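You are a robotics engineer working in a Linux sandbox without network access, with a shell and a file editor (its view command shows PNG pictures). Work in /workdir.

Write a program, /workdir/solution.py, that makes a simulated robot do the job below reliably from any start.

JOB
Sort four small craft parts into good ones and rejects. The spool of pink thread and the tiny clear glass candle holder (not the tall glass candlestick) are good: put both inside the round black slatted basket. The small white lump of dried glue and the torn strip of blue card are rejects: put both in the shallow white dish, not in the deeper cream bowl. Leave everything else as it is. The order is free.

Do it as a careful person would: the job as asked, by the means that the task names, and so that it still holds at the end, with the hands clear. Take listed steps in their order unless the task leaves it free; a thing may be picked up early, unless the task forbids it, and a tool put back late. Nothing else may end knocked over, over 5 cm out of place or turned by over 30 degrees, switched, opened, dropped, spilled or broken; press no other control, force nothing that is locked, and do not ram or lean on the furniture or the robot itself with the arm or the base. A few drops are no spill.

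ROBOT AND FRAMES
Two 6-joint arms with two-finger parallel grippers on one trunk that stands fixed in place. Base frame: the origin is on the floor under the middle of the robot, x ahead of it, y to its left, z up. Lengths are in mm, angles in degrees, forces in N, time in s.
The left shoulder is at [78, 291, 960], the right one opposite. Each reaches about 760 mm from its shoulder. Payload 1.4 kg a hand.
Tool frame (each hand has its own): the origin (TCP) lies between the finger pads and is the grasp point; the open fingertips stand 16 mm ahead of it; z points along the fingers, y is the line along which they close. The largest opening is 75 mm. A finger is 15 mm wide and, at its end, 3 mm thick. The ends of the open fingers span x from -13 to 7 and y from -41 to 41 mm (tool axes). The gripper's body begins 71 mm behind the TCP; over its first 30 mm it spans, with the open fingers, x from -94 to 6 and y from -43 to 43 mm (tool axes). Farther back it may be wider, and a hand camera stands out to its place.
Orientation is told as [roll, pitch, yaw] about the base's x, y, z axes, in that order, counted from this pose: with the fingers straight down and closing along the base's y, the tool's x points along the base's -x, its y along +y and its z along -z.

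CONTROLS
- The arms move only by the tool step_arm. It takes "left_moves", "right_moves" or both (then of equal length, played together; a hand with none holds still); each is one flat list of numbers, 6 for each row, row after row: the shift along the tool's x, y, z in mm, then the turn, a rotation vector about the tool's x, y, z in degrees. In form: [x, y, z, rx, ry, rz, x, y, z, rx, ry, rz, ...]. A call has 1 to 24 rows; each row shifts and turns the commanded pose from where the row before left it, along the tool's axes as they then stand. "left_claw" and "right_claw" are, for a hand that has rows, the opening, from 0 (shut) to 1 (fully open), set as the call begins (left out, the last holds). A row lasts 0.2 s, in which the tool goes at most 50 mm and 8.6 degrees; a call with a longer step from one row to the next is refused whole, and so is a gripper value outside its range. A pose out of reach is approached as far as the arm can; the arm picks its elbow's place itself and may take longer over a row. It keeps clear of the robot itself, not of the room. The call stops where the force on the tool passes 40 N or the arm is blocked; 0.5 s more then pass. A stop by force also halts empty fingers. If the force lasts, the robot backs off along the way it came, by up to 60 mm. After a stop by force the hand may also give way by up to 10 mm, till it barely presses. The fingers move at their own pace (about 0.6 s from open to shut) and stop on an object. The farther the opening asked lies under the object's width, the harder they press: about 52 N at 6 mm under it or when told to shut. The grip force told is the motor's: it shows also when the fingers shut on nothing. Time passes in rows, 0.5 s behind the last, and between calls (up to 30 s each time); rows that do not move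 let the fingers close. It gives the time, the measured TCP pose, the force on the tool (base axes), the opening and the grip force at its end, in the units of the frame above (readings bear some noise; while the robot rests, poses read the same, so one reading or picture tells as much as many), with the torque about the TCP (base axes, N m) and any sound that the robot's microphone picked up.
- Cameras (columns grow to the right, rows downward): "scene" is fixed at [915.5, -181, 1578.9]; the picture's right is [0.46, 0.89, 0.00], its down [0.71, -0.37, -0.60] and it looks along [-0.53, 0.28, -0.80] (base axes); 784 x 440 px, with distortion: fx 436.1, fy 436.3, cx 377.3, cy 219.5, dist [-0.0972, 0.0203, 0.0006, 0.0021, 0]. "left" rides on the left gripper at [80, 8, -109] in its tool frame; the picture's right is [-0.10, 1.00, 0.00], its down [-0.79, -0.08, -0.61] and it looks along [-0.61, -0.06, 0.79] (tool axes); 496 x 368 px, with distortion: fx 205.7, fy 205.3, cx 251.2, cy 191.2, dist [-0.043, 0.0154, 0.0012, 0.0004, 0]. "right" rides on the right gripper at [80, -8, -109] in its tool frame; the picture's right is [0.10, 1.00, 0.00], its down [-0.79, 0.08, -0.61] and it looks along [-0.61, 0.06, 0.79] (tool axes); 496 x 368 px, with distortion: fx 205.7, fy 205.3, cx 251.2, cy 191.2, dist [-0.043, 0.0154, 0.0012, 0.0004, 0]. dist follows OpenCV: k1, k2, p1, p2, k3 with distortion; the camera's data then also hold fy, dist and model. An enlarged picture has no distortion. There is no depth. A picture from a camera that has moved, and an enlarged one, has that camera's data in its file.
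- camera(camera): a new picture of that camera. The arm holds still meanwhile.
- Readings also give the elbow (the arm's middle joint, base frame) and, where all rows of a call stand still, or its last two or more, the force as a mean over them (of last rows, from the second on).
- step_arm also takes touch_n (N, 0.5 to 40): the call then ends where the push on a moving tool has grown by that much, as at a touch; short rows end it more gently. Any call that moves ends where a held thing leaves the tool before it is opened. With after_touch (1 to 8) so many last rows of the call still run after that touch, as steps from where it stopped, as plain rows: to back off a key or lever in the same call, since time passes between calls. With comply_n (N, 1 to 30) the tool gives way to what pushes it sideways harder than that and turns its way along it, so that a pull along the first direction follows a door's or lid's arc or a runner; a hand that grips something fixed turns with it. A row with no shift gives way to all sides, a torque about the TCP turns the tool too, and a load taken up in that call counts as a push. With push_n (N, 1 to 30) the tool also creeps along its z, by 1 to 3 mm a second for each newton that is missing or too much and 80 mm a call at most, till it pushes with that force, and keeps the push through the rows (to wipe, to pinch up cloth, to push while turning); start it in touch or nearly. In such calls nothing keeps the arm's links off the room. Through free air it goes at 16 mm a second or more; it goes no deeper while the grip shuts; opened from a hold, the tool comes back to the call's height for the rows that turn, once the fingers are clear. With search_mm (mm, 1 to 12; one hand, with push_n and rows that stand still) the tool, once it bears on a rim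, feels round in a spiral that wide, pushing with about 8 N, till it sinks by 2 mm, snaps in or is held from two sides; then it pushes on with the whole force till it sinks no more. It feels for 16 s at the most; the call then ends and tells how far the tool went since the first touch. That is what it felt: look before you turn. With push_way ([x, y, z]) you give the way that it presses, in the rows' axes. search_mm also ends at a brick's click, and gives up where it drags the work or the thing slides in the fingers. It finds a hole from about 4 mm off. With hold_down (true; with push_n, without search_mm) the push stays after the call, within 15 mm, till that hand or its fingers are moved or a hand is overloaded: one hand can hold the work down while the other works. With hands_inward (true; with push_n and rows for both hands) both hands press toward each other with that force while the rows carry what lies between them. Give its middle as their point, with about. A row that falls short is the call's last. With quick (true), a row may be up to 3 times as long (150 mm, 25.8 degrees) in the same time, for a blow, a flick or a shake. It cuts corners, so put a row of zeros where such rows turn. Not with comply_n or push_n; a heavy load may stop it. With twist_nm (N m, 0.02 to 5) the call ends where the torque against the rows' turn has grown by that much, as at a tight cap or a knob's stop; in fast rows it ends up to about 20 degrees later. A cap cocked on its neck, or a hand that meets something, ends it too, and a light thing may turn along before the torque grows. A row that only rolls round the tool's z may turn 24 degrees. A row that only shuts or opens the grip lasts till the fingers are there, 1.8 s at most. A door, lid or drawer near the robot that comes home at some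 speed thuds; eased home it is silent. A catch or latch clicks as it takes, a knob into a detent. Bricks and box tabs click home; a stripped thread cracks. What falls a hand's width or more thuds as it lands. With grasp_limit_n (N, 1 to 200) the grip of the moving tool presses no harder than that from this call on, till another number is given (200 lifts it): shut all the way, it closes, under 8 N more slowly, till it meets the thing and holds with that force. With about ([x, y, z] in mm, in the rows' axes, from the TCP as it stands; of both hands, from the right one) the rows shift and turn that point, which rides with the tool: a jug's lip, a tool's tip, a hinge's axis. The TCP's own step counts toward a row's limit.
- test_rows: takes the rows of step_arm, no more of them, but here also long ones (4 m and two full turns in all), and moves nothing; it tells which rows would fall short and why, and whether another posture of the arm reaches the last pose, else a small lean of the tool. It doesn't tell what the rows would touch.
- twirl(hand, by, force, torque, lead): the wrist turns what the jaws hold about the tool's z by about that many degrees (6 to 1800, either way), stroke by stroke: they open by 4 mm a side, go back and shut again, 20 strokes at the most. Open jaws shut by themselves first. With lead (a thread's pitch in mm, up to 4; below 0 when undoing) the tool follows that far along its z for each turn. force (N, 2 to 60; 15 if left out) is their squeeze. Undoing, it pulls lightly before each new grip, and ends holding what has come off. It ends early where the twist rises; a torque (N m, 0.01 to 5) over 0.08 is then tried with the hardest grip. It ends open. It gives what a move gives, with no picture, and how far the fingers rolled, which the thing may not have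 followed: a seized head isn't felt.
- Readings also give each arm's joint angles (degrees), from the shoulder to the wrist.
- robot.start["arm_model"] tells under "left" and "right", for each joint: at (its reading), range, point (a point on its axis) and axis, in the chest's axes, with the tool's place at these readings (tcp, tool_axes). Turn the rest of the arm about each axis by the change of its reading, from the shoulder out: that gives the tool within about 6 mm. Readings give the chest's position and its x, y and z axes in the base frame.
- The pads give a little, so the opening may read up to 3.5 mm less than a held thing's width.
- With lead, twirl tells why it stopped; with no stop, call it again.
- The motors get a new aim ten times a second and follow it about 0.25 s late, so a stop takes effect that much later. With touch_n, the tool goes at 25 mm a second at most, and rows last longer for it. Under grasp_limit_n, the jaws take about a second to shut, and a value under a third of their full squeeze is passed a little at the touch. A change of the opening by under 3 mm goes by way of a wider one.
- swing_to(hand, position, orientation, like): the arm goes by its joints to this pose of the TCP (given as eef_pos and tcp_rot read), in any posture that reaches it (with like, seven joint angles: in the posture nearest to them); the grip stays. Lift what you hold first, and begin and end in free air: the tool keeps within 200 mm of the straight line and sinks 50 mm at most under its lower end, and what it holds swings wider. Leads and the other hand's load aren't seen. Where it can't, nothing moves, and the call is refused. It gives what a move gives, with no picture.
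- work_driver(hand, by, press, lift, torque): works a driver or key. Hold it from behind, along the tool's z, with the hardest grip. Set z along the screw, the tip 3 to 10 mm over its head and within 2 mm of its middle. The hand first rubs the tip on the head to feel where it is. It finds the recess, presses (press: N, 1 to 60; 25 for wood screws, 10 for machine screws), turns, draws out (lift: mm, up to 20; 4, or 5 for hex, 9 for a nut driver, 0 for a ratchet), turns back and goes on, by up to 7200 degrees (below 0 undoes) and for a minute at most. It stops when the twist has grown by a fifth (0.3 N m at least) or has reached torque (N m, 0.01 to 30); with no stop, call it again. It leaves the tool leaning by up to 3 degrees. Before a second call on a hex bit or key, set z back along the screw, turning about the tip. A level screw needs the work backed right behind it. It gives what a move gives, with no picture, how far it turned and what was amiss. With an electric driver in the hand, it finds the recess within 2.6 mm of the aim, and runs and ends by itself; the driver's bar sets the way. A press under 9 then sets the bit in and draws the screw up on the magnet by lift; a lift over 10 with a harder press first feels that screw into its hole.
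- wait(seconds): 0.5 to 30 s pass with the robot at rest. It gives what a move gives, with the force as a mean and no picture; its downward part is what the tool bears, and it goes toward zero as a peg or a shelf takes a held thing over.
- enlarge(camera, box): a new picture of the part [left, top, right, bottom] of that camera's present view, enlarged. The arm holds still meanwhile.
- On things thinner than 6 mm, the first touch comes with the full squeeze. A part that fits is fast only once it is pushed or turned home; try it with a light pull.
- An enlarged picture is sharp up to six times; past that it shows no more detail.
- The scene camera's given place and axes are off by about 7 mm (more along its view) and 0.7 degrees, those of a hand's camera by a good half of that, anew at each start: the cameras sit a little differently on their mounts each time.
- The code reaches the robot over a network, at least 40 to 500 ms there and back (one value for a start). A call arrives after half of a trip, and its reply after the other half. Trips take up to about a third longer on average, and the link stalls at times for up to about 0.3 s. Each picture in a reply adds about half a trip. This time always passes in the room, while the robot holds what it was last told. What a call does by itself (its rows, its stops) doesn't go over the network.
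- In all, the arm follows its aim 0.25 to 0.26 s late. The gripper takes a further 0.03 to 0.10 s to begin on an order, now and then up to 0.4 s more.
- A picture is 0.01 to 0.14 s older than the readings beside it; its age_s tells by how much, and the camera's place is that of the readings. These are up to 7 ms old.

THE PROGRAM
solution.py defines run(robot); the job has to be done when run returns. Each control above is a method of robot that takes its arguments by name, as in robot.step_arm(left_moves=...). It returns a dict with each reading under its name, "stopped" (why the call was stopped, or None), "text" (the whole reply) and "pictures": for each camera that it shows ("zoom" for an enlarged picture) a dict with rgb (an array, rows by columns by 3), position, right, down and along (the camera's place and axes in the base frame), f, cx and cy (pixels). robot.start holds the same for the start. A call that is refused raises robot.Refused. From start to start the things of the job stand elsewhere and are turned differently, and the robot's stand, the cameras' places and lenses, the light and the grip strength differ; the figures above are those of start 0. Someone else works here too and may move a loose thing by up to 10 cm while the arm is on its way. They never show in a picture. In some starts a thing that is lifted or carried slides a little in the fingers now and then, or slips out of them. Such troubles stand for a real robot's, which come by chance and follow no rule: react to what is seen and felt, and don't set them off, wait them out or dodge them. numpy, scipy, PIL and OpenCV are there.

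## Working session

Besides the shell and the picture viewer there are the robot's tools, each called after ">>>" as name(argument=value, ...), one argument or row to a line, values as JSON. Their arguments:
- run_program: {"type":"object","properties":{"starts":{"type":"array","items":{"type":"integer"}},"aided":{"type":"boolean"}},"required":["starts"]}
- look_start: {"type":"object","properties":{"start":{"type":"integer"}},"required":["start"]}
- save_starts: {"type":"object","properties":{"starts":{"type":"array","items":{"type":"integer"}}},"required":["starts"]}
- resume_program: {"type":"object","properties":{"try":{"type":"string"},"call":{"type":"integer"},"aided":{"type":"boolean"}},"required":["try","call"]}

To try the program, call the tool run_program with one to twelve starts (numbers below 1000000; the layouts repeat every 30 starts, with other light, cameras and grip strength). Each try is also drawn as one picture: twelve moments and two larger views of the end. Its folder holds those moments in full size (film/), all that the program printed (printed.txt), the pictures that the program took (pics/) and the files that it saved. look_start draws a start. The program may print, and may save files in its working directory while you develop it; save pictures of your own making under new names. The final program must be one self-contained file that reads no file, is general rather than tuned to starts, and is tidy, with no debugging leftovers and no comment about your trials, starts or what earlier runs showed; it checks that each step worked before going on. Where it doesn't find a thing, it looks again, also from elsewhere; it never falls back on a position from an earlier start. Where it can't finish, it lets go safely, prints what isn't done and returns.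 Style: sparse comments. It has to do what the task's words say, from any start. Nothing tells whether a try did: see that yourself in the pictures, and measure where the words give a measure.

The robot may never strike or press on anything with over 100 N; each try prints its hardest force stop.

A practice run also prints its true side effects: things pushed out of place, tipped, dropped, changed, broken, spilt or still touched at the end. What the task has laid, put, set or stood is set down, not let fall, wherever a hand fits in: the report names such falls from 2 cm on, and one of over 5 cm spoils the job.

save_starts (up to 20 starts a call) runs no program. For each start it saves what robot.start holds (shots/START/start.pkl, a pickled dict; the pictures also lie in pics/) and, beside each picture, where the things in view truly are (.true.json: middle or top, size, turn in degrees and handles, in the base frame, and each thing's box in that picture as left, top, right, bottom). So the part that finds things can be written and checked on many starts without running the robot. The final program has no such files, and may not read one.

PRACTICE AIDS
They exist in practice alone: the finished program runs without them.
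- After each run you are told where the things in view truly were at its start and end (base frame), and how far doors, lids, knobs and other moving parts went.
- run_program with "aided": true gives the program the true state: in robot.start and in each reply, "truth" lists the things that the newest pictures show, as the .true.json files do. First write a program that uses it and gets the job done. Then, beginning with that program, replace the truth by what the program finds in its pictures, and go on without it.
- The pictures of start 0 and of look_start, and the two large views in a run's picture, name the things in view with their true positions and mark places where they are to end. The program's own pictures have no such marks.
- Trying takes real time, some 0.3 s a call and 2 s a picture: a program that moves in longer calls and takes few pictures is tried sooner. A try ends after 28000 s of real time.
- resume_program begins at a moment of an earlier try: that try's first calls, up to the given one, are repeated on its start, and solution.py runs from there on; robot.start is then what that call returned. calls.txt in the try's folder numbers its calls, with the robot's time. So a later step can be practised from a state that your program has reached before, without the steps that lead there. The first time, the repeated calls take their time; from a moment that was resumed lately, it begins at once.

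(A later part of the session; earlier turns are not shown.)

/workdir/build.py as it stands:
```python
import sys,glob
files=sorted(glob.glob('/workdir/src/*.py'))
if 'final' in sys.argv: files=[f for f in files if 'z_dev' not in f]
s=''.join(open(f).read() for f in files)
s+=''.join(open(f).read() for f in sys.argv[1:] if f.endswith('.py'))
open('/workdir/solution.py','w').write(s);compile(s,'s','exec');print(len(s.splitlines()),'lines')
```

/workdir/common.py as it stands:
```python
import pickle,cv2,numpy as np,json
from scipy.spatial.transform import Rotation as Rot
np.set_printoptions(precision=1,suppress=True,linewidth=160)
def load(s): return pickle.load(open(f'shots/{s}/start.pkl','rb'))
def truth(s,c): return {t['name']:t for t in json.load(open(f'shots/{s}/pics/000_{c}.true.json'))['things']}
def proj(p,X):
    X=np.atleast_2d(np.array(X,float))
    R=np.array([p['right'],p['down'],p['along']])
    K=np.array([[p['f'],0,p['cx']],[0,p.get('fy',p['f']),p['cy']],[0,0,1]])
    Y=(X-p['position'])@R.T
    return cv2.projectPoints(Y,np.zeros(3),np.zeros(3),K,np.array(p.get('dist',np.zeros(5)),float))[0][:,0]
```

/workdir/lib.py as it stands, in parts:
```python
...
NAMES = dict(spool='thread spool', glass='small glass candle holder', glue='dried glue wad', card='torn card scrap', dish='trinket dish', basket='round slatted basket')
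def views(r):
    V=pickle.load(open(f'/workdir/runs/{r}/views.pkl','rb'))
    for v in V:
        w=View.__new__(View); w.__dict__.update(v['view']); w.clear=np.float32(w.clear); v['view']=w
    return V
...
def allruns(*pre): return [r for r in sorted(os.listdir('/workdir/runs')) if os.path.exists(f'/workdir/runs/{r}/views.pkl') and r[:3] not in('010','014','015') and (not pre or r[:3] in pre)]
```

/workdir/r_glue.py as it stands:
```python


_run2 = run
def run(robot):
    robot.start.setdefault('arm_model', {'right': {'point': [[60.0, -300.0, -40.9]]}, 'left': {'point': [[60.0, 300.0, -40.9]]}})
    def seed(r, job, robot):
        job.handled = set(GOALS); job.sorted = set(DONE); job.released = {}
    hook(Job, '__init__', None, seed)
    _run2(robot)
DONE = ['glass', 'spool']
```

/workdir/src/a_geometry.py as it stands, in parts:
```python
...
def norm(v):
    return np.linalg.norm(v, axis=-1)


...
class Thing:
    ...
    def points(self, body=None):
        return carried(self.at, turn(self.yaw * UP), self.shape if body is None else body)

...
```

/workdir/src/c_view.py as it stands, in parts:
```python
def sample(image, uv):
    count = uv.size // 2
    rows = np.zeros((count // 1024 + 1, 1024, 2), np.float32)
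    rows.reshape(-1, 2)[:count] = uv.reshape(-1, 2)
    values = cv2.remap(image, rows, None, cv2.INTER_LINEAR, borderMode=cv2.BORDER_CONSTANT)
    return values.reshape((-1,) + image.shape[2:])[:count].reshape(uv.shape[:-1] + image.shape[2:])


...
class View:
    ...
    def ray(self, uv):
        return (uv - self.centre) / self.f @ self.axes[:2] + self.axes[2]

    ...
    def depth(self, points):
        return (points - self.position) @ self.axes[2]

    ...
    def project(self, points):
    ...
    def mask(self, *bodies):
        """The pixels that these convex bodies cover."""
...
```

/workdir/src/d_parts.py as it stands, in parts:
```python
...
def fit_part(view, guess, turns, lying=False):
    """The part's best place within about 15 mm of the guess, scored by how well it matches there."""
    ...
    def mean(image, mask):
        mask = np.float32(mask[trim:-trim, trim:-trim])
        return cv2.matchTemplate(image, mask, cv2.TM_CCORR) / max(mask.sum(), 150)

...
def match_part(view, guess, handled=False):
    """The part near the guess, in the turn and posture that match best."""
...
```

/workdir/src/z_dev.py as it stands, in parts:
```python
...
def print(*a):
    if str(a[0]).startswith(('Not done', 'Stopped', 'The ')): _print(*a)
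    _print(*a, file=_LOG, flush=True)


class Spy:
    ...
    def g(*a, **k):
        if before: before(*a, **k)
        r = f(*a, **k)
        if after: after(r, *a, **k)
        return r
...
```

```bash
cd /workdir && python3 brief.py 051; sed -n 1,75p runs/051_start4028/dev.txt | cut -c1-220
```

```text
051_start4028 
   SPOOL s0.71(1,1) s0.60(-16,3) s0.59(-18,2) s0.53(-31,2) !failed#30 gap75.0 ! not inside spool none survey 
   SPOOL s0.70(0,3) s0.61(3,2) mv:spool(1,1,4)#51 g26.2 f27 f26 mv:spool(6,-1,-19)#66 mv:basket(-3,3,0)#66 nudge#67 
   CARD s0.84(1,2) s0.81(0,0) L-0.5 g17.2 f13 f13 mv:card(-3,4,-5)#99 
   GLUE s0.98(-1,1) s0.80(-5,3) L1.0 g36.3 f20 f20 mv:wad(0,2,-21)#131
SURVEY ['glass', 'spool', 'card', 'glue']
  sight card 0.84 at [556. -90.] yaw 44 err [2.6 0.7] eyaw 1
  sight card 0.85 at [556. -90.] yaw 44 err [3.  0.8] eyaw 1
  sight glue 0.89 at [328.  84.] yaw 20 err [ 3.3 -3. ] eyaw -1
  sight spool 0.73 at [ 670. -131.] yaw 0 err [1.7 0.8]
  sight card 0.85 at [556. -91.] yaw 44 err [2.8 0.4] eyaw 1
  sight card 0.84 at [555. -92.] yaw 44 err [ 2.  -0.5] eyaw 1
  sight card 0.84 at [557. -90.] yaw 44 err [3.3 1. ] eyaw 1
  sight card 0.85 at [556. -90.] yaw 44 err [3.  0.8] eyaw 1
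  sight glue 0.88 at [330.  84.] yaw 22 err [ 5.2 -3.2] eyaw 1
  sight card 0.84 at [555. -91.] yaw 44 err [ 2.1 -0.2] eyaw 1
  sight card 0.85 at [556. -90.] yaw 44 err [3.  0.8] eyaw 1
OVER [627.5 -73.8 750. ]
  look #9 ['basket', 'dish'] twist [-1.1 -1.4 -0.1] shift [5.9 0.8 3.1] mounts 0
PICK spool 128.1 spool 0.73 at [ 670. -131.] yaw 0 err [2.2 1.2]
  plan tilt 39 yaw -23 roll -26 gap 54 r 632 skew -14
  look #11 ['basket'] twist [-0.2 -2.  -0.4] shift [-1.3  3.3  3.8] mounts 1
  spot spool 0.71 at [ 670. -131.] yaw 0 err [1.6 1.4] (close 0.71)
  plan tilt 39 yaw -23 roll -26 gap 54 r 632 skew -14
  look #15 ['basket'] twist [ 0.1 -2.2 -0.5] shift [-1.4  3.1  4. ] mounts 1
  spot spool 0.60 at [ 652. -130.] yaw -4 lying err [-16.2   3.1] (close 0.60)
  plan tilt 40 yaw -21 roll -22 gap 54 r 616 skew -5
  look #18 ['basket'] twist [-0.  -2.1 -1.1] shift [-0.3  1.1  3.1] mounts 1
  spot spool 0.59 at [ 650. -130.] yaw 0 lying err [-18.4   2.4] (close 0.59)
  plan tilt 41 yaw -17 roll -18 gap 54 r 613 skew -6
  look #22 ['basket'] twist [-0.5 -1.9 -0.5] shift [-1.4  2.8  3.8] mounts 1
  spot spool 0.53 at [ 637. -130.] yaw 0 lying err [-31.3   2.3] (close 0.53)
  plan tilt 41 yaw -18 roll -19 gap 54 r 601 skew -6
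  down    #26 tips 1.2 cmd [-0.8  4.8 -4.1] F [-4.3 -1.3  3.2] gap 53.8 0.0 obj(tool) [-29.9   2.3  25.4] z 771.0 tilt 0
  shut    #27 tips 0.8 cmd [-0.6  3.8 -3.6] F [-1.3  0.1  2.4] gap 0.0 0.0 obj(tool) [-30.5   1.4  25.2] z 771.0 tilt 0
  ! failed #30 tips 44.4 cmd [ 4.4  2.9 16. ] F [ 0.   0.5 -0.3] gap 75.0 0.0 obj(tool) [-3.6  5.2 58.9] z 771.0 tilt 0
! not inside spool none
SURVEY ['spool']
  sight spool 0.73 at [ 670. -131.] yaw 0 err [1.6 0.7]
PICK spool 166.1 spool 0.73 at [ 670. -131.] yaw 0 err [1.6 0.7]
  plan tilt 34 yaw -30 roll -36 gap 54 r 632 skew -24
  look #43 ['basket'] twist [-0.3 -2.  -0.5] shift [-2.9  3.2  3.7] mounts 2
  spot spool 0.70 at [ 668. -129.] yaw 0 err [-0.1  3.3] (close 0.70)
  plan tilt 34 yaw -30 roll -36 gap 54 r 632 skew -24
  look #47 ['basket'] twist [ 0.3 -2.1 -0.8] shift [-2.5  2.2  4. ] mounts 2
  spot spool 0.61 at [ 672. -129.] yaw 0 err [3.7 2.6] (close 0.61)
  plan tilt 34 yaw -30 roll -36 gap 54 r 635 skew -24
  down    #50 tips 25.1 cmd [ 0.   2.8 -2.1] F [6.1 0.6 0.7] gap 54.0 0.1 obj(tool) [13.7 -5.1 15.1] z 771.0 tilt 0
  MOVED thread spool [662.0, -142.0, 771.0] [663.0, -141.0, 775.0] call 51
  shut    #51 tips 19.8 cmd [1.1 4.  3. ] F [-1.9 -0.7  0.3] gap 26.2 15.0 obj(tool) [ 6.5 -2.   9.5] z 775.0 tilt 0
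  picked  #53 tips 53.8 cmd [ 2.5  5.5 15.7] F [ 5.7  3.1 -1.2] gap 26.2 15.4 obj(tool) [ 6.1 -2.  10.3] z 809.0 tilt 1
  fall 27 [-15.1  12.6  -2.9   8.9  25.3]
  look #55 ['basket'] twist [-0.4 -1.4 -0.7] shift [-2.2  4.9  4.5] mounts 2
  fall 26 [-14.7  12.    0.    7.9  24.6]
    steer #57 miss [-1.9 -0.6 -3.3] z 136 cmd [ 2.3  2.7 -0.4] F [ 2.8  0.7 -0.2] room 61.8
    steer #58 miss [ 0.3 -0.2  3.3] z 116 cmd [ 2.   2.9 -3.8] F [-4.6 -0.1  1.7] room 52.3
    steer #59 miss [-0.2 -0.3  0.3] z 116 cmd [ 2.2  3.2 -4.1] F [-0.6  0.3  2.1] room 49.6
    steer #61 miss [ 0.7 -0.3 -2.8] z 92 cmd [ 1.6  3.4 -1.3] F [-15.5  -2.    0.9] room 27.6
    steer #62 miss [ 1.   0.4 -0.3] z 79 cmd [ 0.6  3.  -1. ] F [-14.7  -2.5   1.5] room 19.5
    steer #63 miss [ 0.1  0.  -0.1] z 67 cmd [ 0.5  3.  -0.9] F [-13.4  -1.6   1.9] room 9.6
  lowered #64 tips 52.1 cmd [ 0.5  3.  -0.9] F [-13.4  -1.6   1.9] gap 26.2 15.0 obj(tool) [ 9.3 -3.2  6.6] z 806.0 tilt 9
  settled #65 tips 40.8 cmd [-1.6  3.1 -7.5] F [10.4  2.1  0.3] gap 26.0 15.1 obj(tool) [ 9.8 -2.   6.9] z 794.0 tilt 10
  MOVED thread spool [741.0, -174.0, 794.0] [747.0, -175.0, 775.0] call 66
  MOVED round slatted basket [761.0, -181.0, 788.0] [758.0, -178.0, 788.0] call 66
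  NUDGE round slatted basket [-1.  0.  0.] yaw 0.0 tilt 0 call 67
  inside spool spool 0.86 at [ 753. -163.] yaw 0 err [-0.3  1.9]
PICK card 221.6 card 0.85 at [556. -90.] yaw 44 err [2.6 0.9] eyaw 1
  plan tilt 18 yaw 7 roll 20 gap 42 r 538 skew 0
  look #75 ['basket', 'dish'] twist [-0.9 -2.  -0.6] shift [1.1 2.8 0.6] mounts 2
  spot card 0.84 at [555. -89.] yaw 42 err [1.3 2. ] eyaw -1 (close 0.84)
  plan tilt 18 yaw 6 roll 18 gap 42 r 537 skew 0
  look #79 ['basket', 'dish'] twist [-0.5 -2.  -0.2] shift [ 1.  -0.7  0.9] mounts 2
  spot card 0.81 at [553. -91.] yaw 44 err [-0.4 -0.4] eyaw 1 (close 0.81)
  plan tilt 18 yaw 7 roll 20 gap 42 r 535 skew 0
  landed  #84 tips -0.5 cmd [ -1.5   5.8 -11. ] F [-3.  -1.   4.2] gap 42.0 0.1 obj(tool) [-1.9 -0.3  9.2] z 759.0 tilt 0
  down    #85 tips -0.5 cmd [ -4.7   3.9 -10.9] F [-4.5 -1.8  3.4] gap 23.9 0.0 obj(tool) [1.6 0.6 7.9] z 759.0 tilt 0
  shut    #86 tips -0.7 cmd [ -5.8   4.4 -10.8] F [-3.3 -2.1  3.3] gap 17.4 3.5 obj(tool) [2.  0.4 7.6] z 759.0 tilt 1
  picked  #88 tips 38.2 cmd [ 5.2  2.6 11.2] F [ 2.3  1.1 -2.1] gap 17.2 3.2 obj(tool) [1.7 2.4 8.6] z 797.0 tilt 2
  fall 13 [ 2.4 -8.7 -0.5 17.8  0. ]
  look #90 ['basket', 'dish'] twist [-0.7 -1.1 -0.1] shift [ 0.4 -1.2  1.8] mounts 2
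```

```bash
cd /workdir && python3 build.py r_glue.py; cat lib.py; cat src/c_view.py | head -120
```

```text
1461 lines
import glob,pickle,sys,time
exec(''.join(open(f).read() for f in sorted(glob.glob('/workdir/src/*.py')) if 'z_dev' not in f))
np.set_printoptions(precision=1, suppress=True, linewidth=220, legacy='1.25')
NAMES = dict(spool='thread spool', glass='small glass candle holder', glue='dried glue wad', card='torn card scrap', dish='trinket dish', basket='round slatted basket')
def views(r):
    V=pickle.load(open(f'/workdir/runs/{r}/views.pkl','rb'))
    for v in V:
        w=View.__new__(View); w.__dict__.update(v['view']); w.clear=np.float32(w.clear); v['view']=w
    return V
import os
def allruns(*pre): return [r for r in sorted(os.listdir('/workdir/runs')) if os.path.exists(f'/workdir/runs/{r}/views.pkl') and r[:3] not in('010','014','015') and (not pre or r[:3] in pre)]


def sample(image, uv):
    count = uv.size // 2
    rows = np.zeros((count // 1024 + 1, 1024, 2), np.float32)
    rows.reshape(-1, 2)[:count] = uv.reshape(-1, 2)
    values = cv2.remap(image, rows, None, cv2.INTER_LINEAR, borderMode=cv2.BORDER_CONSTANT)
    return values.reshape((-1,) + image.shape[2:])[:count].reshape(uv.shape[:-1] + image.shape[2:])


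def blur(image, sigma):
    return cv2.GaussianBlur(image, (0, 0), sigma)


def disc(radius):
    size = 2 * int(round(radius)) + 1
    return cv2.getStructuringElement(cv2.MORPH_ELLIPSE, (size, size))


class View:
    """A picture with its camera."""

    def __init__(self, picture):
        self.rgb = np.asarray(picture["rgb"])
        self.position = np.array(picture["position"], float)
        self.axes = self.stated = np.array([picture["right"], picture["down"], picture["along"]], float)
        self.f = np.array([picture["f"], picture.get("fy", picture["f"])])
        self.centre = np.array([picture["cx"], picture["cy"]])
        self.dist = picture.get("dist", np.zeros(5))
        self.size = np.array(self.rgb.shape[1::-1])
        self.clear = np.zeros(self.rgb.shape[:2], np.float32)
        self.clear[4:-4, 4:-4] = 1

    def moved(self, pivot, twist, shift):
        view, Q = copy.copy(self), turn(twist)
        view.position, view.axes = pivot + shift + Q @ (self.position - pivot), self.axes @ Q.T
        return view

    def enlarged(self, picture):
        """An enlarged picture of the same camera, placed and masked as this one is."""
        view = View(picture)
        view.position, view.axes = self.position, view.axes @ self.stated.T @ self.axes
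        pixels = np.stack(np.meshgrid(*map(np.arange, view.size)), -1)
        view.clear *= sample(self.clear, self.project(self.position + view.ray(pixels))) > 0.99
        return view

    def patch(self, at, size, along=None):
        """The picture of a camera in the same place that faces the point, at a fixed scale there."""
        view, half = copy.copy(self), int(size * SCALE / 2)
        along = at - self.position if along is None else along
        right = np.cross(self.axes[1], along)
        view.axes = np.array([axis / norm(axis) for axis in (right, np.cross(along, right), along)])
        view.f, view.dist = np.full(2, SCALE * view.depth(at)), np.zeros(5)
        view.centre = half - SCALE * view.axes[:2] @ (at - self.position)
        offsets = np.stack(np.meshgrid(*[np.arange(-half, half + 1) / SCALE] * 2), -1)
        uv = self.project(at + offsets @ view.axes[:2])
        shrink = self.f[0] / norm(at - self.position) / SCALE
        view.rgb = sample(blur(self.rgb, 0.4 * shrink) if shrink > 1.5 else self.rgb, uv)
        view.clear = np.float32(sample(self.clear, uv) > 0.99)
        return view

    def ray(self, uv):
        return (uv - self.centre) / self.f @ self.axes[:2] + self.axes[2]

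    def ground(self, uv, z):
        """Where the ray through a pixel of an undistorted picture meets that height."""
        ray = self.ray(uv)
        return self.position + ray * (z - self.position[2]) / min(ray[2], -0.05)

    def depth(self, points):
        return (points - self.position) @ self.axes[2]

    def overlooks(self, spots):
        """Those spots of the table that it sees, and not at a grazing angle."""
        steep = (norm(spots - self.position) < 2 * (self.position[2] - TABLE)) & (self.depth(spots) > 40)
        return spots[steep & (np.abs(2 * self.project(spots) / self.size - 1).max(1) < 1.1)]

    def project(self, points):
        d = (points - self.position) @ self.axes.T
        x, y = (np.clip(d[..., i] / np.maximum(d[..., 2], 1e-3), -4, 4) for i in (0, 1))
        k1, k2, p1, p2, _ = self.dist
        r2 = x * x + y * y
        k = 1 + r2 * (k1 + r2 * k2)
        u = x * k + 2 * p1 * x * y + p2 * (r2 + 2 * x * x)
        v = y * k + 2 * p2 * x * y + p1 * (r2 + 2 * y * y)
        return np.stack([u, v], -1) * self.f + self.centre

    def mask(self, *bodies):
        """The pixels that these convex bodies cover."""
        image = np.zeros(self.clear.shape, np.uint8)
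        for points in bodies:
            points = points[self.depth(points) > 5]
            if len(points):
                cv2.fillConvexPoly(image, cv2.convexHull(np.int32(16 * self.project(points))), 1, shift=4)
        return image

    def without(self, bodies, margin):
        view = copy.copy(self)
        for points in bodies:
            width = min(margin * self.f[0] / norm(points - self.position).mean(), 25)
            view.clear = view.clear * (1 - cv2.dilate(self.mask(points), disc(width)))
        return view

    def outline(self, points, spacing):
        """Evenly spaced points on a convex thing's outline, with the outward normals in the picture."""
        points = points[self.depth(points) > 0.3 * norm(points - self.position)]
        if len(points) < 10:
            return np.zeros((0, 3)), np.zeros((0, 2))
        uv = self.project(points)
        ring = cv2.convexHull(uv.astype(np.float32), returnPoints=False)[:, 0]
        ring = np.append(ring, ring[0])
        run = np.concatenate([[0], np.cumsum(norm(np.diff(points[ring], axis=0)))])
        at = np.arange(0, run[-1], spacing)
        here, ahead = (np.column_stack([np.interp(s, run, c) for c in points[ring].T]) for s in (at, at + 0.5))
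        tangent = self.project(ahead) - self.project(here)
        normals = tangent[:, ::-1] * [1, -1] / (norm(tangent)[:, None] + 1e-9)
        return here, normals * np.sign(np.median(((self.project(here) - uv.mean(0)) * normals).sum(1)))

    def relief(self, kind, distance):
        """A picture in which that container is higher than its surroundings."""
```

>>> resume_program(
  try="050_start4022",
  call=91,
  aided=true,
)

```text
start 4022: the program ran to its end; ended at 354 s after 112 calls; force stops 0; side effects: trinket dish was pushed out of place; picture: runs/052_start4022/film.png
truly, at the start (base frame, mm): thread spool middle [620.0, 25.0, 771.0], turned -1.0 degrees; round slatted basket middle [737.0, -133.0, 788.0], turned -36.0 degrees; small glass candle holder middle [562.0, -70.0, 764.0], turned 128.0 degrees; dried glue wad middle [374.0, 104.0, 756.0], turned 69.0 degrees; trinket dish middle [512.0, 52.0, 762.0], turned -44.0 degrees; torn card scrap middle [440.0, -98.0, 759.0], turned -23.0 degrees; ring light middle [585.0, 251.0, 955.0], turned -45.0 degrees; ring light key middle [564.0, 238.0, 772.0], slid to -0.0 (shut 0.0, open 2.0)
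truly, at the end (base frame, mm): thread spool middle [720.0, -139.0, 775.0], turned -14.0 degrees; round slatted basket middle [735.0, -134.0, 788.0], turned -35.0 degrees; small glass candle holder middle [754.0, -122.0, 768.0], turned 110.0 degrees; dried glue wad middle [500.0, -38.0, 768.0], turned 163.0 degrees; trinket dish middle [494.0, -14.0, 762.0], turned -76.0 degrees; torn card scrap middle [494.0, -14.0, 768.0], turned -154.0 degrees; glued vase middle [325.0, 578.0, 802.0], turned -45.0 degrees; silver glitter jar lid middle [204.0, 799.0, 866.0], turned -45.0 degrees; flat glue brush middle [57.0, 774.0, 756.0], turned -53.0 degrees; shallow plastic tub middle [344.0, 598.0, 777.0], turned -28.0 degrees; silver glitter jar middle [204.0, 799.0, 811.0], turned -45.0 degrees; glue bottle lid middle [131.0, 858.0, 861.0], turned 105.0 degrees; glue bottle middle [131.0, 858.0, 807.0], turned 105.0 degrees; tall glass candlestick middle [296.0, 825.0, 852.0], turned -35.0 degrees
truly, parts that move: ring light key slides from 0 (shut) to 2 (open) mm: -0 at the start, -0 to -0 on the way, -0 at the end
```

```bash
cd /workdir && python3 brief.py 052; cat runs/052_start4022/dev.txt | cut -c1-220 | grep -v sight; sed -n 88,125p runs/052_start4022/calls.txt | tr '\n' ';'
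```

```text
052_start4022 mv:card(-5,-3,-51)#5 STOP#6left over 
   CARD ! no grasp plan card 0.65 at [507. -10.] yaw 72 err [5.9 7. ] eyaw -6 over s0.68(9,6) ! shove plan (array([-41.6, -85.4,   0. ]), array([21.7, 44.5,  5. ]), array([20.4, -9.1, 41.4])) L8.0 mv:dish(-11,-53,0)#24 mv:card(-31,-52,-2)#24 mv:dish(-6,-12,0)#26 mv:card(-14,-10,-1)#26 ! shoved #27 tips 40.8 cmd [ 3.2  0.7 11.4] F [ 1.   1.2 -3. ] gap 74.8 0.0 obj(tool) [59.4 47.4 21.4] z 772.0 tilt 25 !failed#27 gap74.8 ! not inside card none survey 
   CARD s0.61(4,-8) s0.62(3,-7) s0.40(0,-13) L1.4 mv:card(-3,3,-13)#54 g17.4 f5 f5 nudge#64 STOP#64left !heldup#64 gap4.3 !notlowered !putback#65 gap0.0 
   GLUE s0.85(0,0) s0.55(0,0) L2.2 g35.1 f11 f11 mv:wad(1,2,-8)#100
SURVEY ['glass', 'spool', 'card', 'glue']
  MOVED torn card scrap [498.0, -11.0, 826.0] [493.0, -14.0, 775.0] call 5
  STOP call 6 stopped in row 1 (right hand): the held thing left the tool; the commanded pose is now the measured one
OVER [577.  -68.3 750. ]
  look #8 ['basket', 'dish'] twist [-2.2 -1.1  3. ] shift [-12.7   0.3   4.7] mounts 0
PICK card 179.5 card 0.65 at [507. -10.] yaw 72 err [5.9 7. ] eyaw -6
! no grasp plan card 0.65 at [507. -10.] yaw 72 err [5.9 7. ] eyaw -6
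OVER [507.4  -9.6 750. ]
  look #13 ['basket', 'dish'] twist [-2.7 -1.   2.7] shift [-0.6  0.7  1.4] mounts 1
  look #14 ['basket', 'dish'] twist [-2.8 -1.   2.6] shift [0.3 1.3 0.8] mounts 2
  spot card 0.68 at [509. -11.] yaw 64 err [9.  6.1] eyaw -14 (close 0.68)
  plan tilt 8 yaw 5 roll 34 gap 42 r 476 skew 0
  plan tilt 8 yaw 5 roll 33 gap 42 r 488 skew 0
! shove plan (array([-41.6, -85.4,   0. ]), array([21.7, 44.5,  5. ]), array([20.4, -9.1, 41.4]))
  look #17 ['dish'] twist [-3.4 -0.9  2.6] shift [0.6 0.6 1.4] mounts 2
  down    #17 tips 62.5 cmd [-0.3  0.  -2. ] F [-8.4 -7.8 -0.5] gap 75.1 0.0 obj(tool) [61.6 37.8 48. ] z 775.0 tilt 30
  shut    #18 tips 68.1 cmd [1.4 1.5 5.4] F [-1.5 -1.9 -0.3] gap 0.0 45.5 obj(tool) [57.6 34.2 43.2] z 775.0 tilt 30
  landed  #23 tips 8.0 cmd [ -4.   -2.7 -17.5] F [-1.4 -0.3  4.2] gap 0.0 46.3 obj(tool) [ 52.   14.6 -14.8] z 775.0 tilt 29
  MOVED trinket dish [512.0, 52.0, 762.0] [501.0, -1.0, 762.0] call 24
  MOVED torn card scrap [493.0, -14.0, 775.0] [462.0, -66.0, 773.0] call 24
  down    #24 tips 6.8 cmd [-19.1 -22.5 -16.4] F [2.3 5.  2.3] gap 0.0 45.8 obj(tool) [ 38.7  20.  -17.9] z 773.0 tilt 25
  shut    #25 tips 6.6 cmd [-19.  -22.3 -16.2] F [2.9 4.9 1.9] gap 0.0 45.9 obj(tool) [ 38.5  19.8 -18. ] z 773.0 tilt 25
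  MOVED trinket dish [501.0, -1.0, 762.0] [495.0, -13.0, 762.0] call 26
  MOVED torn card scrap [462.0, -66.0, 773.0] [448.0, -76.0, 772.0] call 26
  ! shoved #27 tips 40.8 cmd [ 3.2  0.7 11.4] F [ 1.   1.2 -3. ] gap 74.8 0.0 obj(tool) [59.4 47.4 21.4] z 772.0 tilt 25
  ! failed #27 tips 40.8 cmd [ 3.2  0.7 11.4] F [ 1.   1.2 -3. ] gap 74.8 0.0 obj(tool) [59.4 47.4 21.4] z 772.0 tilt 25
! not inside card none
SURVEY ['card']
PICK card 228.4 card 0.82 at [444. -77.] yaw 102 err [-12.7   2.2] eyaw 25
  plan tilt 0 yaw 0 roll -102 gap 32 r 444 skew 0
  look #40 ['basket', 'dish'] twist [-2.  -1.1  3.7] shift [-0.1 -1.5  1.4] mounts 3
  spot card 0.61 at [462. -87.] yaw 74 err [ 4.8 -8.6] eyaw -3 (close 0.61)
  plan tilt 0 yaw 0 roll -104 gap 42 r 454 skew 24
  look #43 ['basket', 'dish'] twist [-1.6 -1.2  4. ] shift [-1.9  0.1  0.9] mounts 4
  spot card 0.62 at [460. -86.] yaw 76 err [ 3.  -7.4] eyaw -1 (close 0.62)
  plan tilt 0 yaw 0 roll -102 gap 32 r 453 skew 23
  look #47 ['basket', 'dish'] twist [-1.4 -1.4  3.9] shift [-2.1 -0.2  0.8] mounts 4
  spot card 0.40 at [457. -92.] yaw 72 err [  0.3 -13.7] eyaw -5 (close 0.40)
  plan tilt 0 yaw 0 roll -100 gap 42 r 448 skew 30
  landed  #52 tips 1.4 cmd [ 2.2 -3.2 -7.8] F [-4.6 -1.1  5.2] gap 31.9 0.1 obj(tool) [15.   3.7 -4.5] z 772.0 tilt 25
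  down    #53 tips 1.3 cmd [-2.9 -5.4 -7.7] F [ 0.  -0.5  4.6] gap 22.9 0.1 obj(tool) [12.3  1.1 -4.4] z 772.0 tilt 26
  MOVED torn card scrap [451.0, -77.0, 772.0] [448.0, -74.0, 759.0] call 54
  shut    #54 tips 1.5 cmd [-2.5 -5.2 -7.9] F [-0.8  0.6  3.4] gap 17.7 3.9 obj(tool) [15.9 -0.9  8.8] z 759.0 tilt 2
  picked  #57 tips 39.1 cmd [ 5.3  1.4 12.7] F [ 0.2 -0.2 -2. ] gap 17.4 2.3 obj(tool) [14.9 -0.6 10.3] z 796.0 tilt 4
  fall 5 [-1.8 -9.3 -5.4 11.1  0. ]
  look #60 ['basket', 'dish'] twist [-1.8 -1.2  3.4] shift [ 1.  -3.  -0.8] mounts 4
  fall 5 [-3.4 -8.9 -9.3  9.9  0. ]
    steer #62 miss [0.2 0.9 0.4] z 72 cmd [-0.3 -1.2 -1.3] F [-0.1 -0.6  0.4] room 46.8
    steer #63 miss [0.6 1.  3.2] z 52 cmd [-0.9 -2.2 -4.5] F [0.5 0.6 1.6] room 33.5
  NUDGE trinket dish [-1. -1.  0.] yaw 0.0 tilt 0 call 64
  STOP call 64 stopped in row 1 (right hand): the held thing left the tool; the commanded pose is now the measured one
    steer #64 miss [-2.1  0.1 -7. ] z 52 cmd [0. 0. 0.] F [ 4.6  2.4 -0.9] room 28.7
  ! heldup (39.599335966387684, 19.599335966387684) #64 tips 27.8 cmd [0. 0. 0.] F [ 4.6  2.4 -0.9] gap 4.3 0.0 obj(tool) [-0.5  1.2 26.8] z 769.0 tilt 4
  ! notlowered #64 tips 27.8 cmd [0. 0. 0.] F [ 4.6  2.4 -0.9] gap 4.3 0.0 obj(tool) [-0.5  1.2 26.8] z 769.0 tilt 4
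  ! putback #65 tips 60.9 cmd [0.7 0.1 7. ] F [7.5 4.8 0. ] gap 0.0 30.3 obj(tool) [ 5.6 -1.1 59.2] z 769.0 tilt 5
  inside card card 0.92 at [499. -18.] yaw 22 err [-3.8 -0. ] eyaw -2
PICK glue 289.2 glue 0.98 at [384. 101.] yaw 176 err [ 1.3 -0.1] eyaw -3
  plan tilt 5 yaw -8 roll -53 gap 64 r 515 skew 0
  look #76 ['dish'] twist [-1.4 -1.1  3.5] shift [ 1.  -2.5 -1.2] mounts 4
  spot glue 0.85 at [383. 101.] yaw 178 err [ 0.6 -0.7] eyaw -1 (close 0.85)
  plan tilt 6 yaw -7 roll -51 gap 64 r 514 skew 0
  look #80 [] twist [-1.4 -1.1  3.5] shift [ 1.  -2.5 -1.2] mounts 4
  spot glue 0.55 at [383. 102.] yaw 178 err [0.5 0.6] eyaw -1 (close 0.55)
  plan tilt 6 yaw -7 roll -51 gap 64 r 515 skew 0
  landed  #84 tips 2.2 cmd [-2.4 -1.  -9.5] F [-0.9 -0.4  2.3] gap 63.8 0.1 obj(tool) [ 1.9 -1.9 13.2] z 756.0 tilt 19
  down    #85 tips 1.6 cmd [-3.4 -2.9 -9. ] F [-3.8 -4.7  3.3] gap 48.7 0.1 obj(tool) [ 2.8 -3.9 12.5] z 756.0 tilt 19
  shut    #86 tips 1.7 cmd [-3.8 -2.5 -9.1] F [1.7 1.7 2.7] gap 35.1 15.9 obj(tool) [ 2.4 -0.5 12.7] z 756.0 tilt 18
  picked  #88 tips 42.1 cmd [-0.6  2.3  9.8] F [ 3.5  3.4 -0.6] gap 35.1 15.8 obj(tool) [ 3.6  0.1 13.7] z 795.0 tilt 18
  fall 11 [ -7.1 -24.5  67.8   0.1   5.6]
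  look #91 ['dish'] twist [-1.8 -0.5  3.3] shift [ 3.2 -1.  -0.8] mounts 4
  fall 11 [ -6.8 -24.8  68.5  -0.    5.7]
    steer #93 miss [0.9 1.6 3.3] z 72 cmd [ 2.1 -1.2  4. ] F [ 9.4  5.4 -0.2] room 39.3
    steer #94 miss [ 0.2 -0.4  2.5] z 52 cmd [ 1.9 -0.8  1.5] F [5.1 3.6 0. ] room 21.9
    steer #95 miss [ 0.2 -1.4  4.3] z 52 cmd [ 1.8  0.5 -2.9] F [-6.6 -2.6  0.2] room 22.8
    steer #97 miss [2.6 0.9 2.6] z 37 cmd [-0.8 -0.4 -5.5] F [-1.7 -1.2  1. ] room 9.8
    steer #98 miss [ 1.6  1.  -1. ] z 37 cmd [-2.4 -1.4 -4.5] F [1.4 1.3 1.9] room 7.6
  lowered #99 tips 19.2 cmd [-2.4 -1.4 -4.5] F [1.4 1.3 1.9] gap 35.1 15.8 obj(tool) [ 1.2  0.  10.4] z 776.0 tilt 18
  settled #99 tips 19.2 cmd [-2.4 -1.4 -4.5] F [1.4 1.3 1.9] gap 35.1 15.8 obj(tool) [ 1.2  0.  10.4] z 776.0 tilt 18
  MOVED dried glue wad [501.0, -39.0, 776.0] [502.0, -37.0, 768.0] call 100
  inside glue glue 1.00 at [505. -42.] yaw 0 err [-3.2 -0.9] eyaw 87
  inside glass glass 1.00 at [ 758. -120.] yaw 0 err [-4.5  4.4]
  inside spool spool 0.88 at [ 728. -140.] yaw 0 err [-0.2  1.9]
  inside card card 0.78 at [500. -16.] yaw 24 err [-2.9  0.8] eyaw -2
  inside glue glue 1.00 at [505. -42.] yaw 0 err [-3.1 -0.9] eyaw 87
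end cpu 32
88 152.0 s step_arm;89 155.6 s step_arm;90 156.4 s step_arm;91 161.9 s step_arm;92 162.0 s camera;93 162.9 s enlarge;94 165.7 s enlarge;95 168.6 s enlarge;96 171.9 s enlarge;97 176.2 s step_arm;98 179.5 s step_arm;99 179.6 s camera;100 185.4 s step_arm;101 187.2 s step_arm;102 188.5 s step_arm;103 190.3 s step_arm;104 190.3 s camera;105 190.6 s camera;106 190.8 s enlarge;107 194.8 s step_arm;108 194.9 s camera;109 200.8 s step_arm;110 202.5 s step_arm;111 203.7 s step_arm;112 204.9 s step_arm;113 205.7 s step_arm;114 206.7 s step_arm;115 212.0 s step_arm;116 213.2 s step_arm;117 215.6 s step_arm;118 217.3 s step_arm;119 221.3 s step_arm;120 226.7 s step_arm;121 228.4 s step_arm;122 228.5 s camera;123 229.0 s enlarge;124 229.1 s camera;125 229.6 s enlarge;
```

View /workdir/runs/052_start4022/film.png

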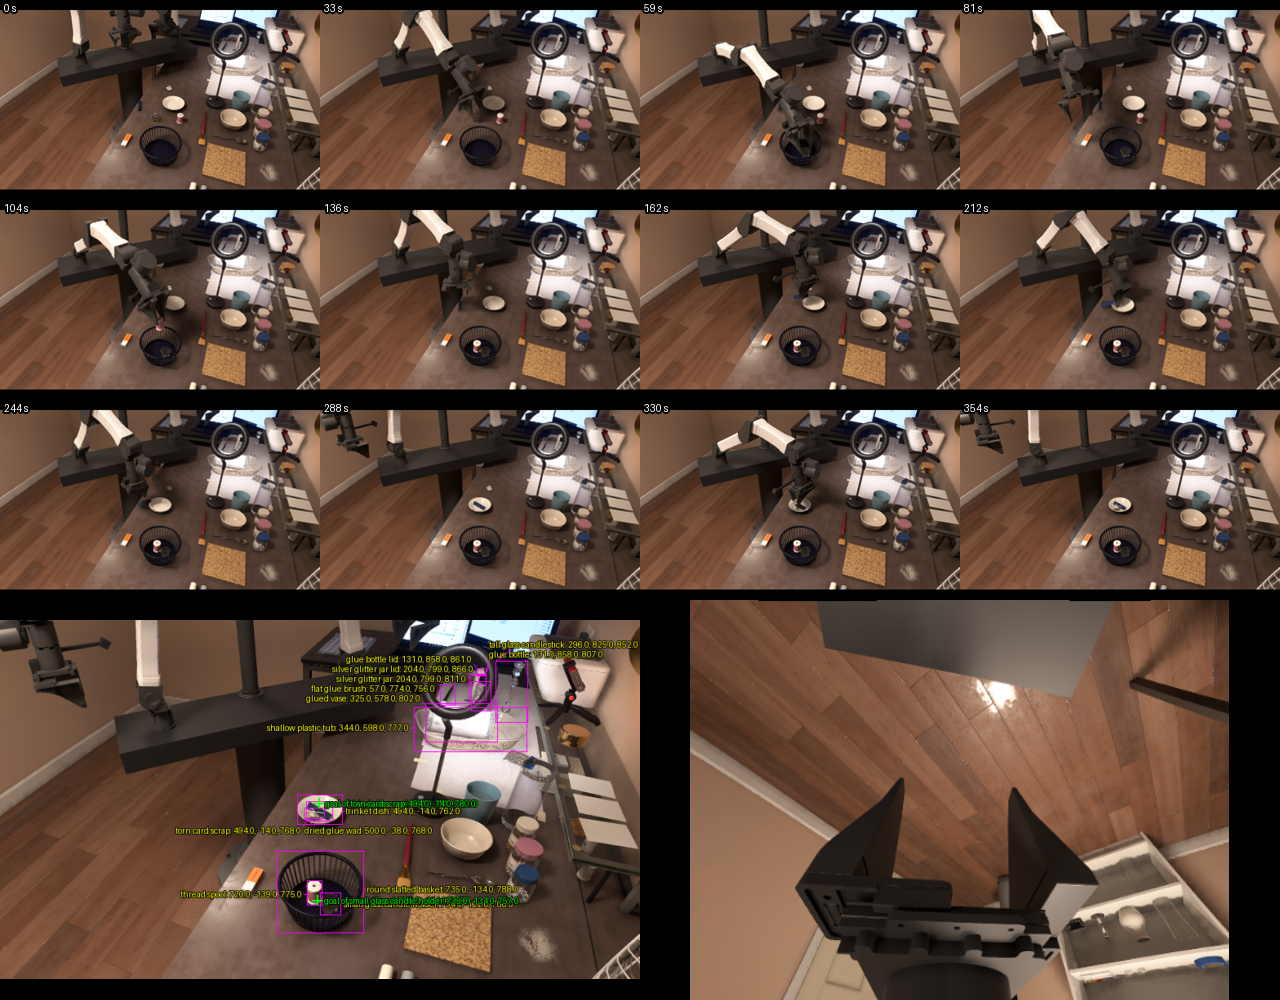

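```bash
cd /workdir && cp -r src src_050 && cat t_plan2.py && cat t_hem.py && cat > t_post.py <<'E'
from lib import *
out=[]
for r in allruns():
    if int(r[:3])<20: continue
    try: V=views(r)
    except Exception as e: continue
    for v in V:
        if v['tag']=='close' and v['args'][0]=='spool' and NAMES['spool'] in v['truth']:
            out.append((r,v['call']))
print(len(out), len({r for r,_ in out}))
E
python3 t_post.py
```

```text
from lib import *
from common import load,truth
from multiprocessing import Pool
import types
def one(s):
    T={}
    for c in('scene','left','right'): T.update(truth(s,c))
    arm=Arm(types.SimpleNamespace(start=load(s)),'right')
    th={k:Thing(k,T[n]['centre'],T[n]['yaw']+110*(k=='glue') if k in('card','glue') else 0) for k,n in NAMES.items()}
    out='%2d '%s
    for k in GOALS:
        part=th.pop(k)
        g=plan_grasp(arm,part,list(th.values()),th[GOALS[k]],[],None)
        if g is None: out+=k+' NOGRASP | '; continue
        p,R,gap=g
        out+='%s gap %d slope %2.0f tipz %4.1f room %4.1f | '%(k,gap,np.degrees(np.arcsin(abs(R[2,1]))),(p+16*R[:,2])[2]-750,clearance(carried(p,R,hand_points(gap)),list(th.values())))
    return out
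for o in Pool(2).map(one,range(30)): print(o)
from lib import *
from common import load,truth
from multiprocessing import Pool
import types, collections
def one(s):
    rng=np.random.default_rng(s); T={}
    for c in('scene','left','right'): T.update(truth(s,c))
    arm=Arm(types.SimpleNamespace(start=load(s)),'right')
    th={k:Thing(k,T[NAMES[k]]['centre']) for k in WALLS}; obs=list(th.values()); out=[]
    for k in GOALS:
        goal=th[GOALS[k]]; n=0
        while n<6:
            part=Thing(k,goal.at+(WALLS[goal.kind][1][0]+rng.uniform(-5,35))*level(rng.uniform(0,360)),rng.uniform(0,360),lying=k=='spool' and rng.random()<0.7)
            if clearance(part.points(),obs)<0: continue
            n+=1; a=(arm,part,obs,goal,[],None)
            r='grasp' if plan_grasp(*a) else 'shove' if plan_shove(*a[:4]) else 'none'
            out.append((k,r+('' if norm((part.at-arm.base)[:2])<690 else '_far')))
    return out
C=collections.Counter(sum(Pool(2).map(one,range(30)),[]))
for k in sorted(C): print(k,C[k])
195 83
```

```bash
cd /workdir && cat > t_post.py <<'E'
from lib import *
from multiprocessing import Pool
def one(r):
    try: V=views(r)
    except Exception as e: return []
    out=[];hand=None
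    for v in V:
        if v['tag']=='hand': hand=v
        if v['tag']=='close' and v['args'][0]=='spool' and NAMES['spool'] in v['truth'] and hand is not None:
            t=v['truth'][NAMES['spool']]; w=v['view']; u=copy.copy(w)
            pixels = np.stack(np.meshgrid(*map(np.arange, w.size)), -1)
            u.clear=np.float32(sample(hand['view'].clear, hand['view'].project(w.position + w.ray(pixels))) > 0.99)
            at=np.array(t['centre'])+v['offset']; g=Thing('spool',at+[3,-3,0])
            if w.depth(at)<30 or (np.abs(2*w.project(at)/w.size-1)>0.6).any(): continue
            res=[]
            for x in (w,u):
                s=fit_part(x,g,[0]); l=fit_part(x,g,np.arange(0,180,10),True); l=fit_part(x,l,l.yaw+np.arange(-4,5,2),True)
                res+=[s.score,l.score,norm(((l if t['tilt']>45 and t['tilt']<135 else s).at-at)[:2])]
            out.append((r,v['call'],t['tilt'],*res,(u.clear.mean()-w.clear.mean())))
    return out
R=sum(Pool(2).map(one,[r for r in allruns() if int(r[:3])>=20]),[])
pickle.dump(R,open('post.pkl','wb'))
A=np.array([x[2:] for x in R]); st=(A[:,0]<20)|(A[:,0]>160)
print(len(A),st.sum())
np.set_printoptions(precision=2)
for n,i in(('masked',1),('unmasked',4)):
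    print(n,'standing: score pct',np.percentile(A[st,i],[0,5,50]),'margin',np.percentile(A[st,i]-A[st,i+1],[0,2,5,10,50]),'err',np.percentile(A[st,i+2],[50,90,100]))
for x in R:
    if x[2]>=20 and x[2]<=160 or x[3]-x[4]<0.03 or x[6]-x[7]<0.03: print(x[:3],np.array(x[3:]))
E
time python3 t_post.py
```

```text
187 187
masked standing: score pct [0.41 0.62 0.79] margin [-0.15 -0.03  0.02  0.08  0.14] err [ 2.56  5.67 12.71]
unmasked standing: score pct [0.62 0.74 0.81] margin [0.05 0.08 0.09 0.1  0.18] err [ 2.46  5.07 12.71]
('023_start207', 110, 0) [0.61 0.61 1.68 0.89 0.64 4.49 0.15]
('028_start323', 49, 0) [0.63 0.61 6.84 0.84 0.63 1.78 0.12]
('029_start323', 49, 0) [0.63 0.6  6.21 0.82 0.64 3.05 0.13]
('034_start443', 50, 0) [0.56 0.59 4.29 0.82 0.63 3.5  0.15]
('034_start443', 53, 0) [0.57 0.6  4.28 0.87 0.64 3.51 0.1 ]
('034_start443', 57, 0) [0.41 0.56 9.75 0.75 0.66 2.23 0.14]
('041_start477', 52, 0) [0.61 0.61 5.72 0.89 0.64 0.89 0.16]
('051_start4028', 16, 0) [0.57 0.6  7.34 0.89 0.64 2.3  0.17]
('051_start4028', 19, 0) [0.57 0.59 8.54 0.91 0.64 2.17 0.14]
('051_start4028', 23, 0) [ 0.43  0.54 10.31  0.87  0.63  2.48  0.16]
('051_start4028', 48, 0) [0.61 0.6  4.17 0.93 0.63 3.47 0.2 ]
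real	0m22.646s
user	0m40.073s
sys	0m3.329s
```

```bash
cd /workdir && cat > t_post2.py <<'E'
from lib import *
from multiprocessing import Pool
def one(r):
    try: V=views(r)
    except Exception as e: return []
    out=[];hand=None
    for v in V:
        if v['tag']=='hand': hand=v
        if v['tag']=='close' and NAMES[k:=v['args'][0]] in v['truth'] and hand is not None and k!='spool':
            t=v['truth'][NAMES[k]]; w=v['view']; u=copy.copy(w)
            pixels = np.stack(np.meshgrid(*map(np.arange, w.size)), -1)
            u.clear=np.float32(sample(hand['view'].clear, hand['view'].project(w.position + w.ray(pixels))) > 0.99)
            at=np.array(t['centre'])+v['offset']; g=Thing(k,at+[3,-3,0],t['yaw']+110*(k=='glue'))
            if w.depth(at)<30 or (np.abs(2*w.project(at)/w.size-1)>0.6).any() or at[2]>767: continue
            m=w.mask(g.points())>0; cov=(u.clear-w.clear)[m].mean()
            if cov<0.02: continue
            res=[]
            for x in (w,u):
                s=match_part(x,g); res+=[s.score,norm((s.at-at)[:2])]
            out.append((r,v['call'],k,cov,*res))
    return out
R=sum(Pool(2).map(one,[r for r in allruns() if int(r[:3])>=20]),[])
np.set_printoptions(precision=2)
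for x in R: print(x[:3],np.array(x[3:]))
E
time python3 t_post2.py
```

```text
('022_start22', 16, 'glass') [0.06 0.88 6.74 0.83 6.91]
('024_start250', 114, 'card') [0.1  0.73 2.88 0.81 5.06]
('024_start250', 117, 'card') [0.09 0.72 2.89 0.82 5.59]
('024_start250', 121, 'card') [0.18 0.65 4.58 0.82 4.56]
('024_start250', 143, 'card') [0.07 0.75 5.56 0.81 5.56]
('024_start250', 147, 'card') [0.14 0.63 4.65 0.75 6.94]
('024_start250', 220, 'card') [0.06 0.73 2.52 0.81 5.24]
('024_start250', 224, 'card') [0.11 0.52 1.58 0.61 5.11]
('024_start250', 278, 'card') [0.03 0.73 3.14 0.8  4.47]
('027_start250', 10, 'card') [0.06 0.67 2.06 0.76 6.86]
('027_start250', 14, 'card') [0.13 0.57 4.96 0.77 8.68]
('027_start250', 37, 'card') [0.05 0.8  2.99 0.88 3.72]
('027_start250', 41, 'card') [0.11 0.7  2.1  0.82 2.73]
('029_start311', 18, 'glass') [0.02 0.9  6.13 0.84 5.19]
('029_start328', 16, 'glass') [ 0.04  0.85 10.01  0.83  8.69]
('034_start442', 18, 'glass') [0.04 0.9  5.7  0.85 4.76]
('035_start431', 16, 'glass') [0.03 0.87 5.83 0.83 5.27]
('041_start461', 16, 'glass') [0.07 0.88 5.17 0.87 5.32]
('041_start472', 14, 'glass') [0.03 0.88 5.33 0.81 2.92]
('041_start477', 158, 'card') [0.43 0.4  1.8  0.52 0.89]
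('041_start477', 220, 'card') [0.5  0.32 1.71 0.38 4.65]
('041_start477', 243, 'card') [0.23 0.61 1.44 0.78 1.44]
('041_start477', 247, 'card') [0.14 0.71 1.18 0.86 1.18]
('041_start477', 285, 'card') [0.54 0.39 0.89 0.38 2.72]
('041_start477', 312, 'card') [0.33 0.52 1.29 0.58 1.29]
('041_start477', 316, 'card') [0.17 0.69 2.73 0.8  2.73]
('041_start478', 19, 'glass') [0.07 0.88 8.45 0.82 7.32]
('044_start477', 24, 'card') [0.13 0.66 2.18 0.87 1.78]
('044_start477', 84, 'card') [0.03 0.8  2.16 0.93 2.18]
('044_start477', 91, 'card') [0.13 0.68 1.91 0.86 1.89]
real	0m8.815s
user	0m12.457s
sys	0m4.147s
```

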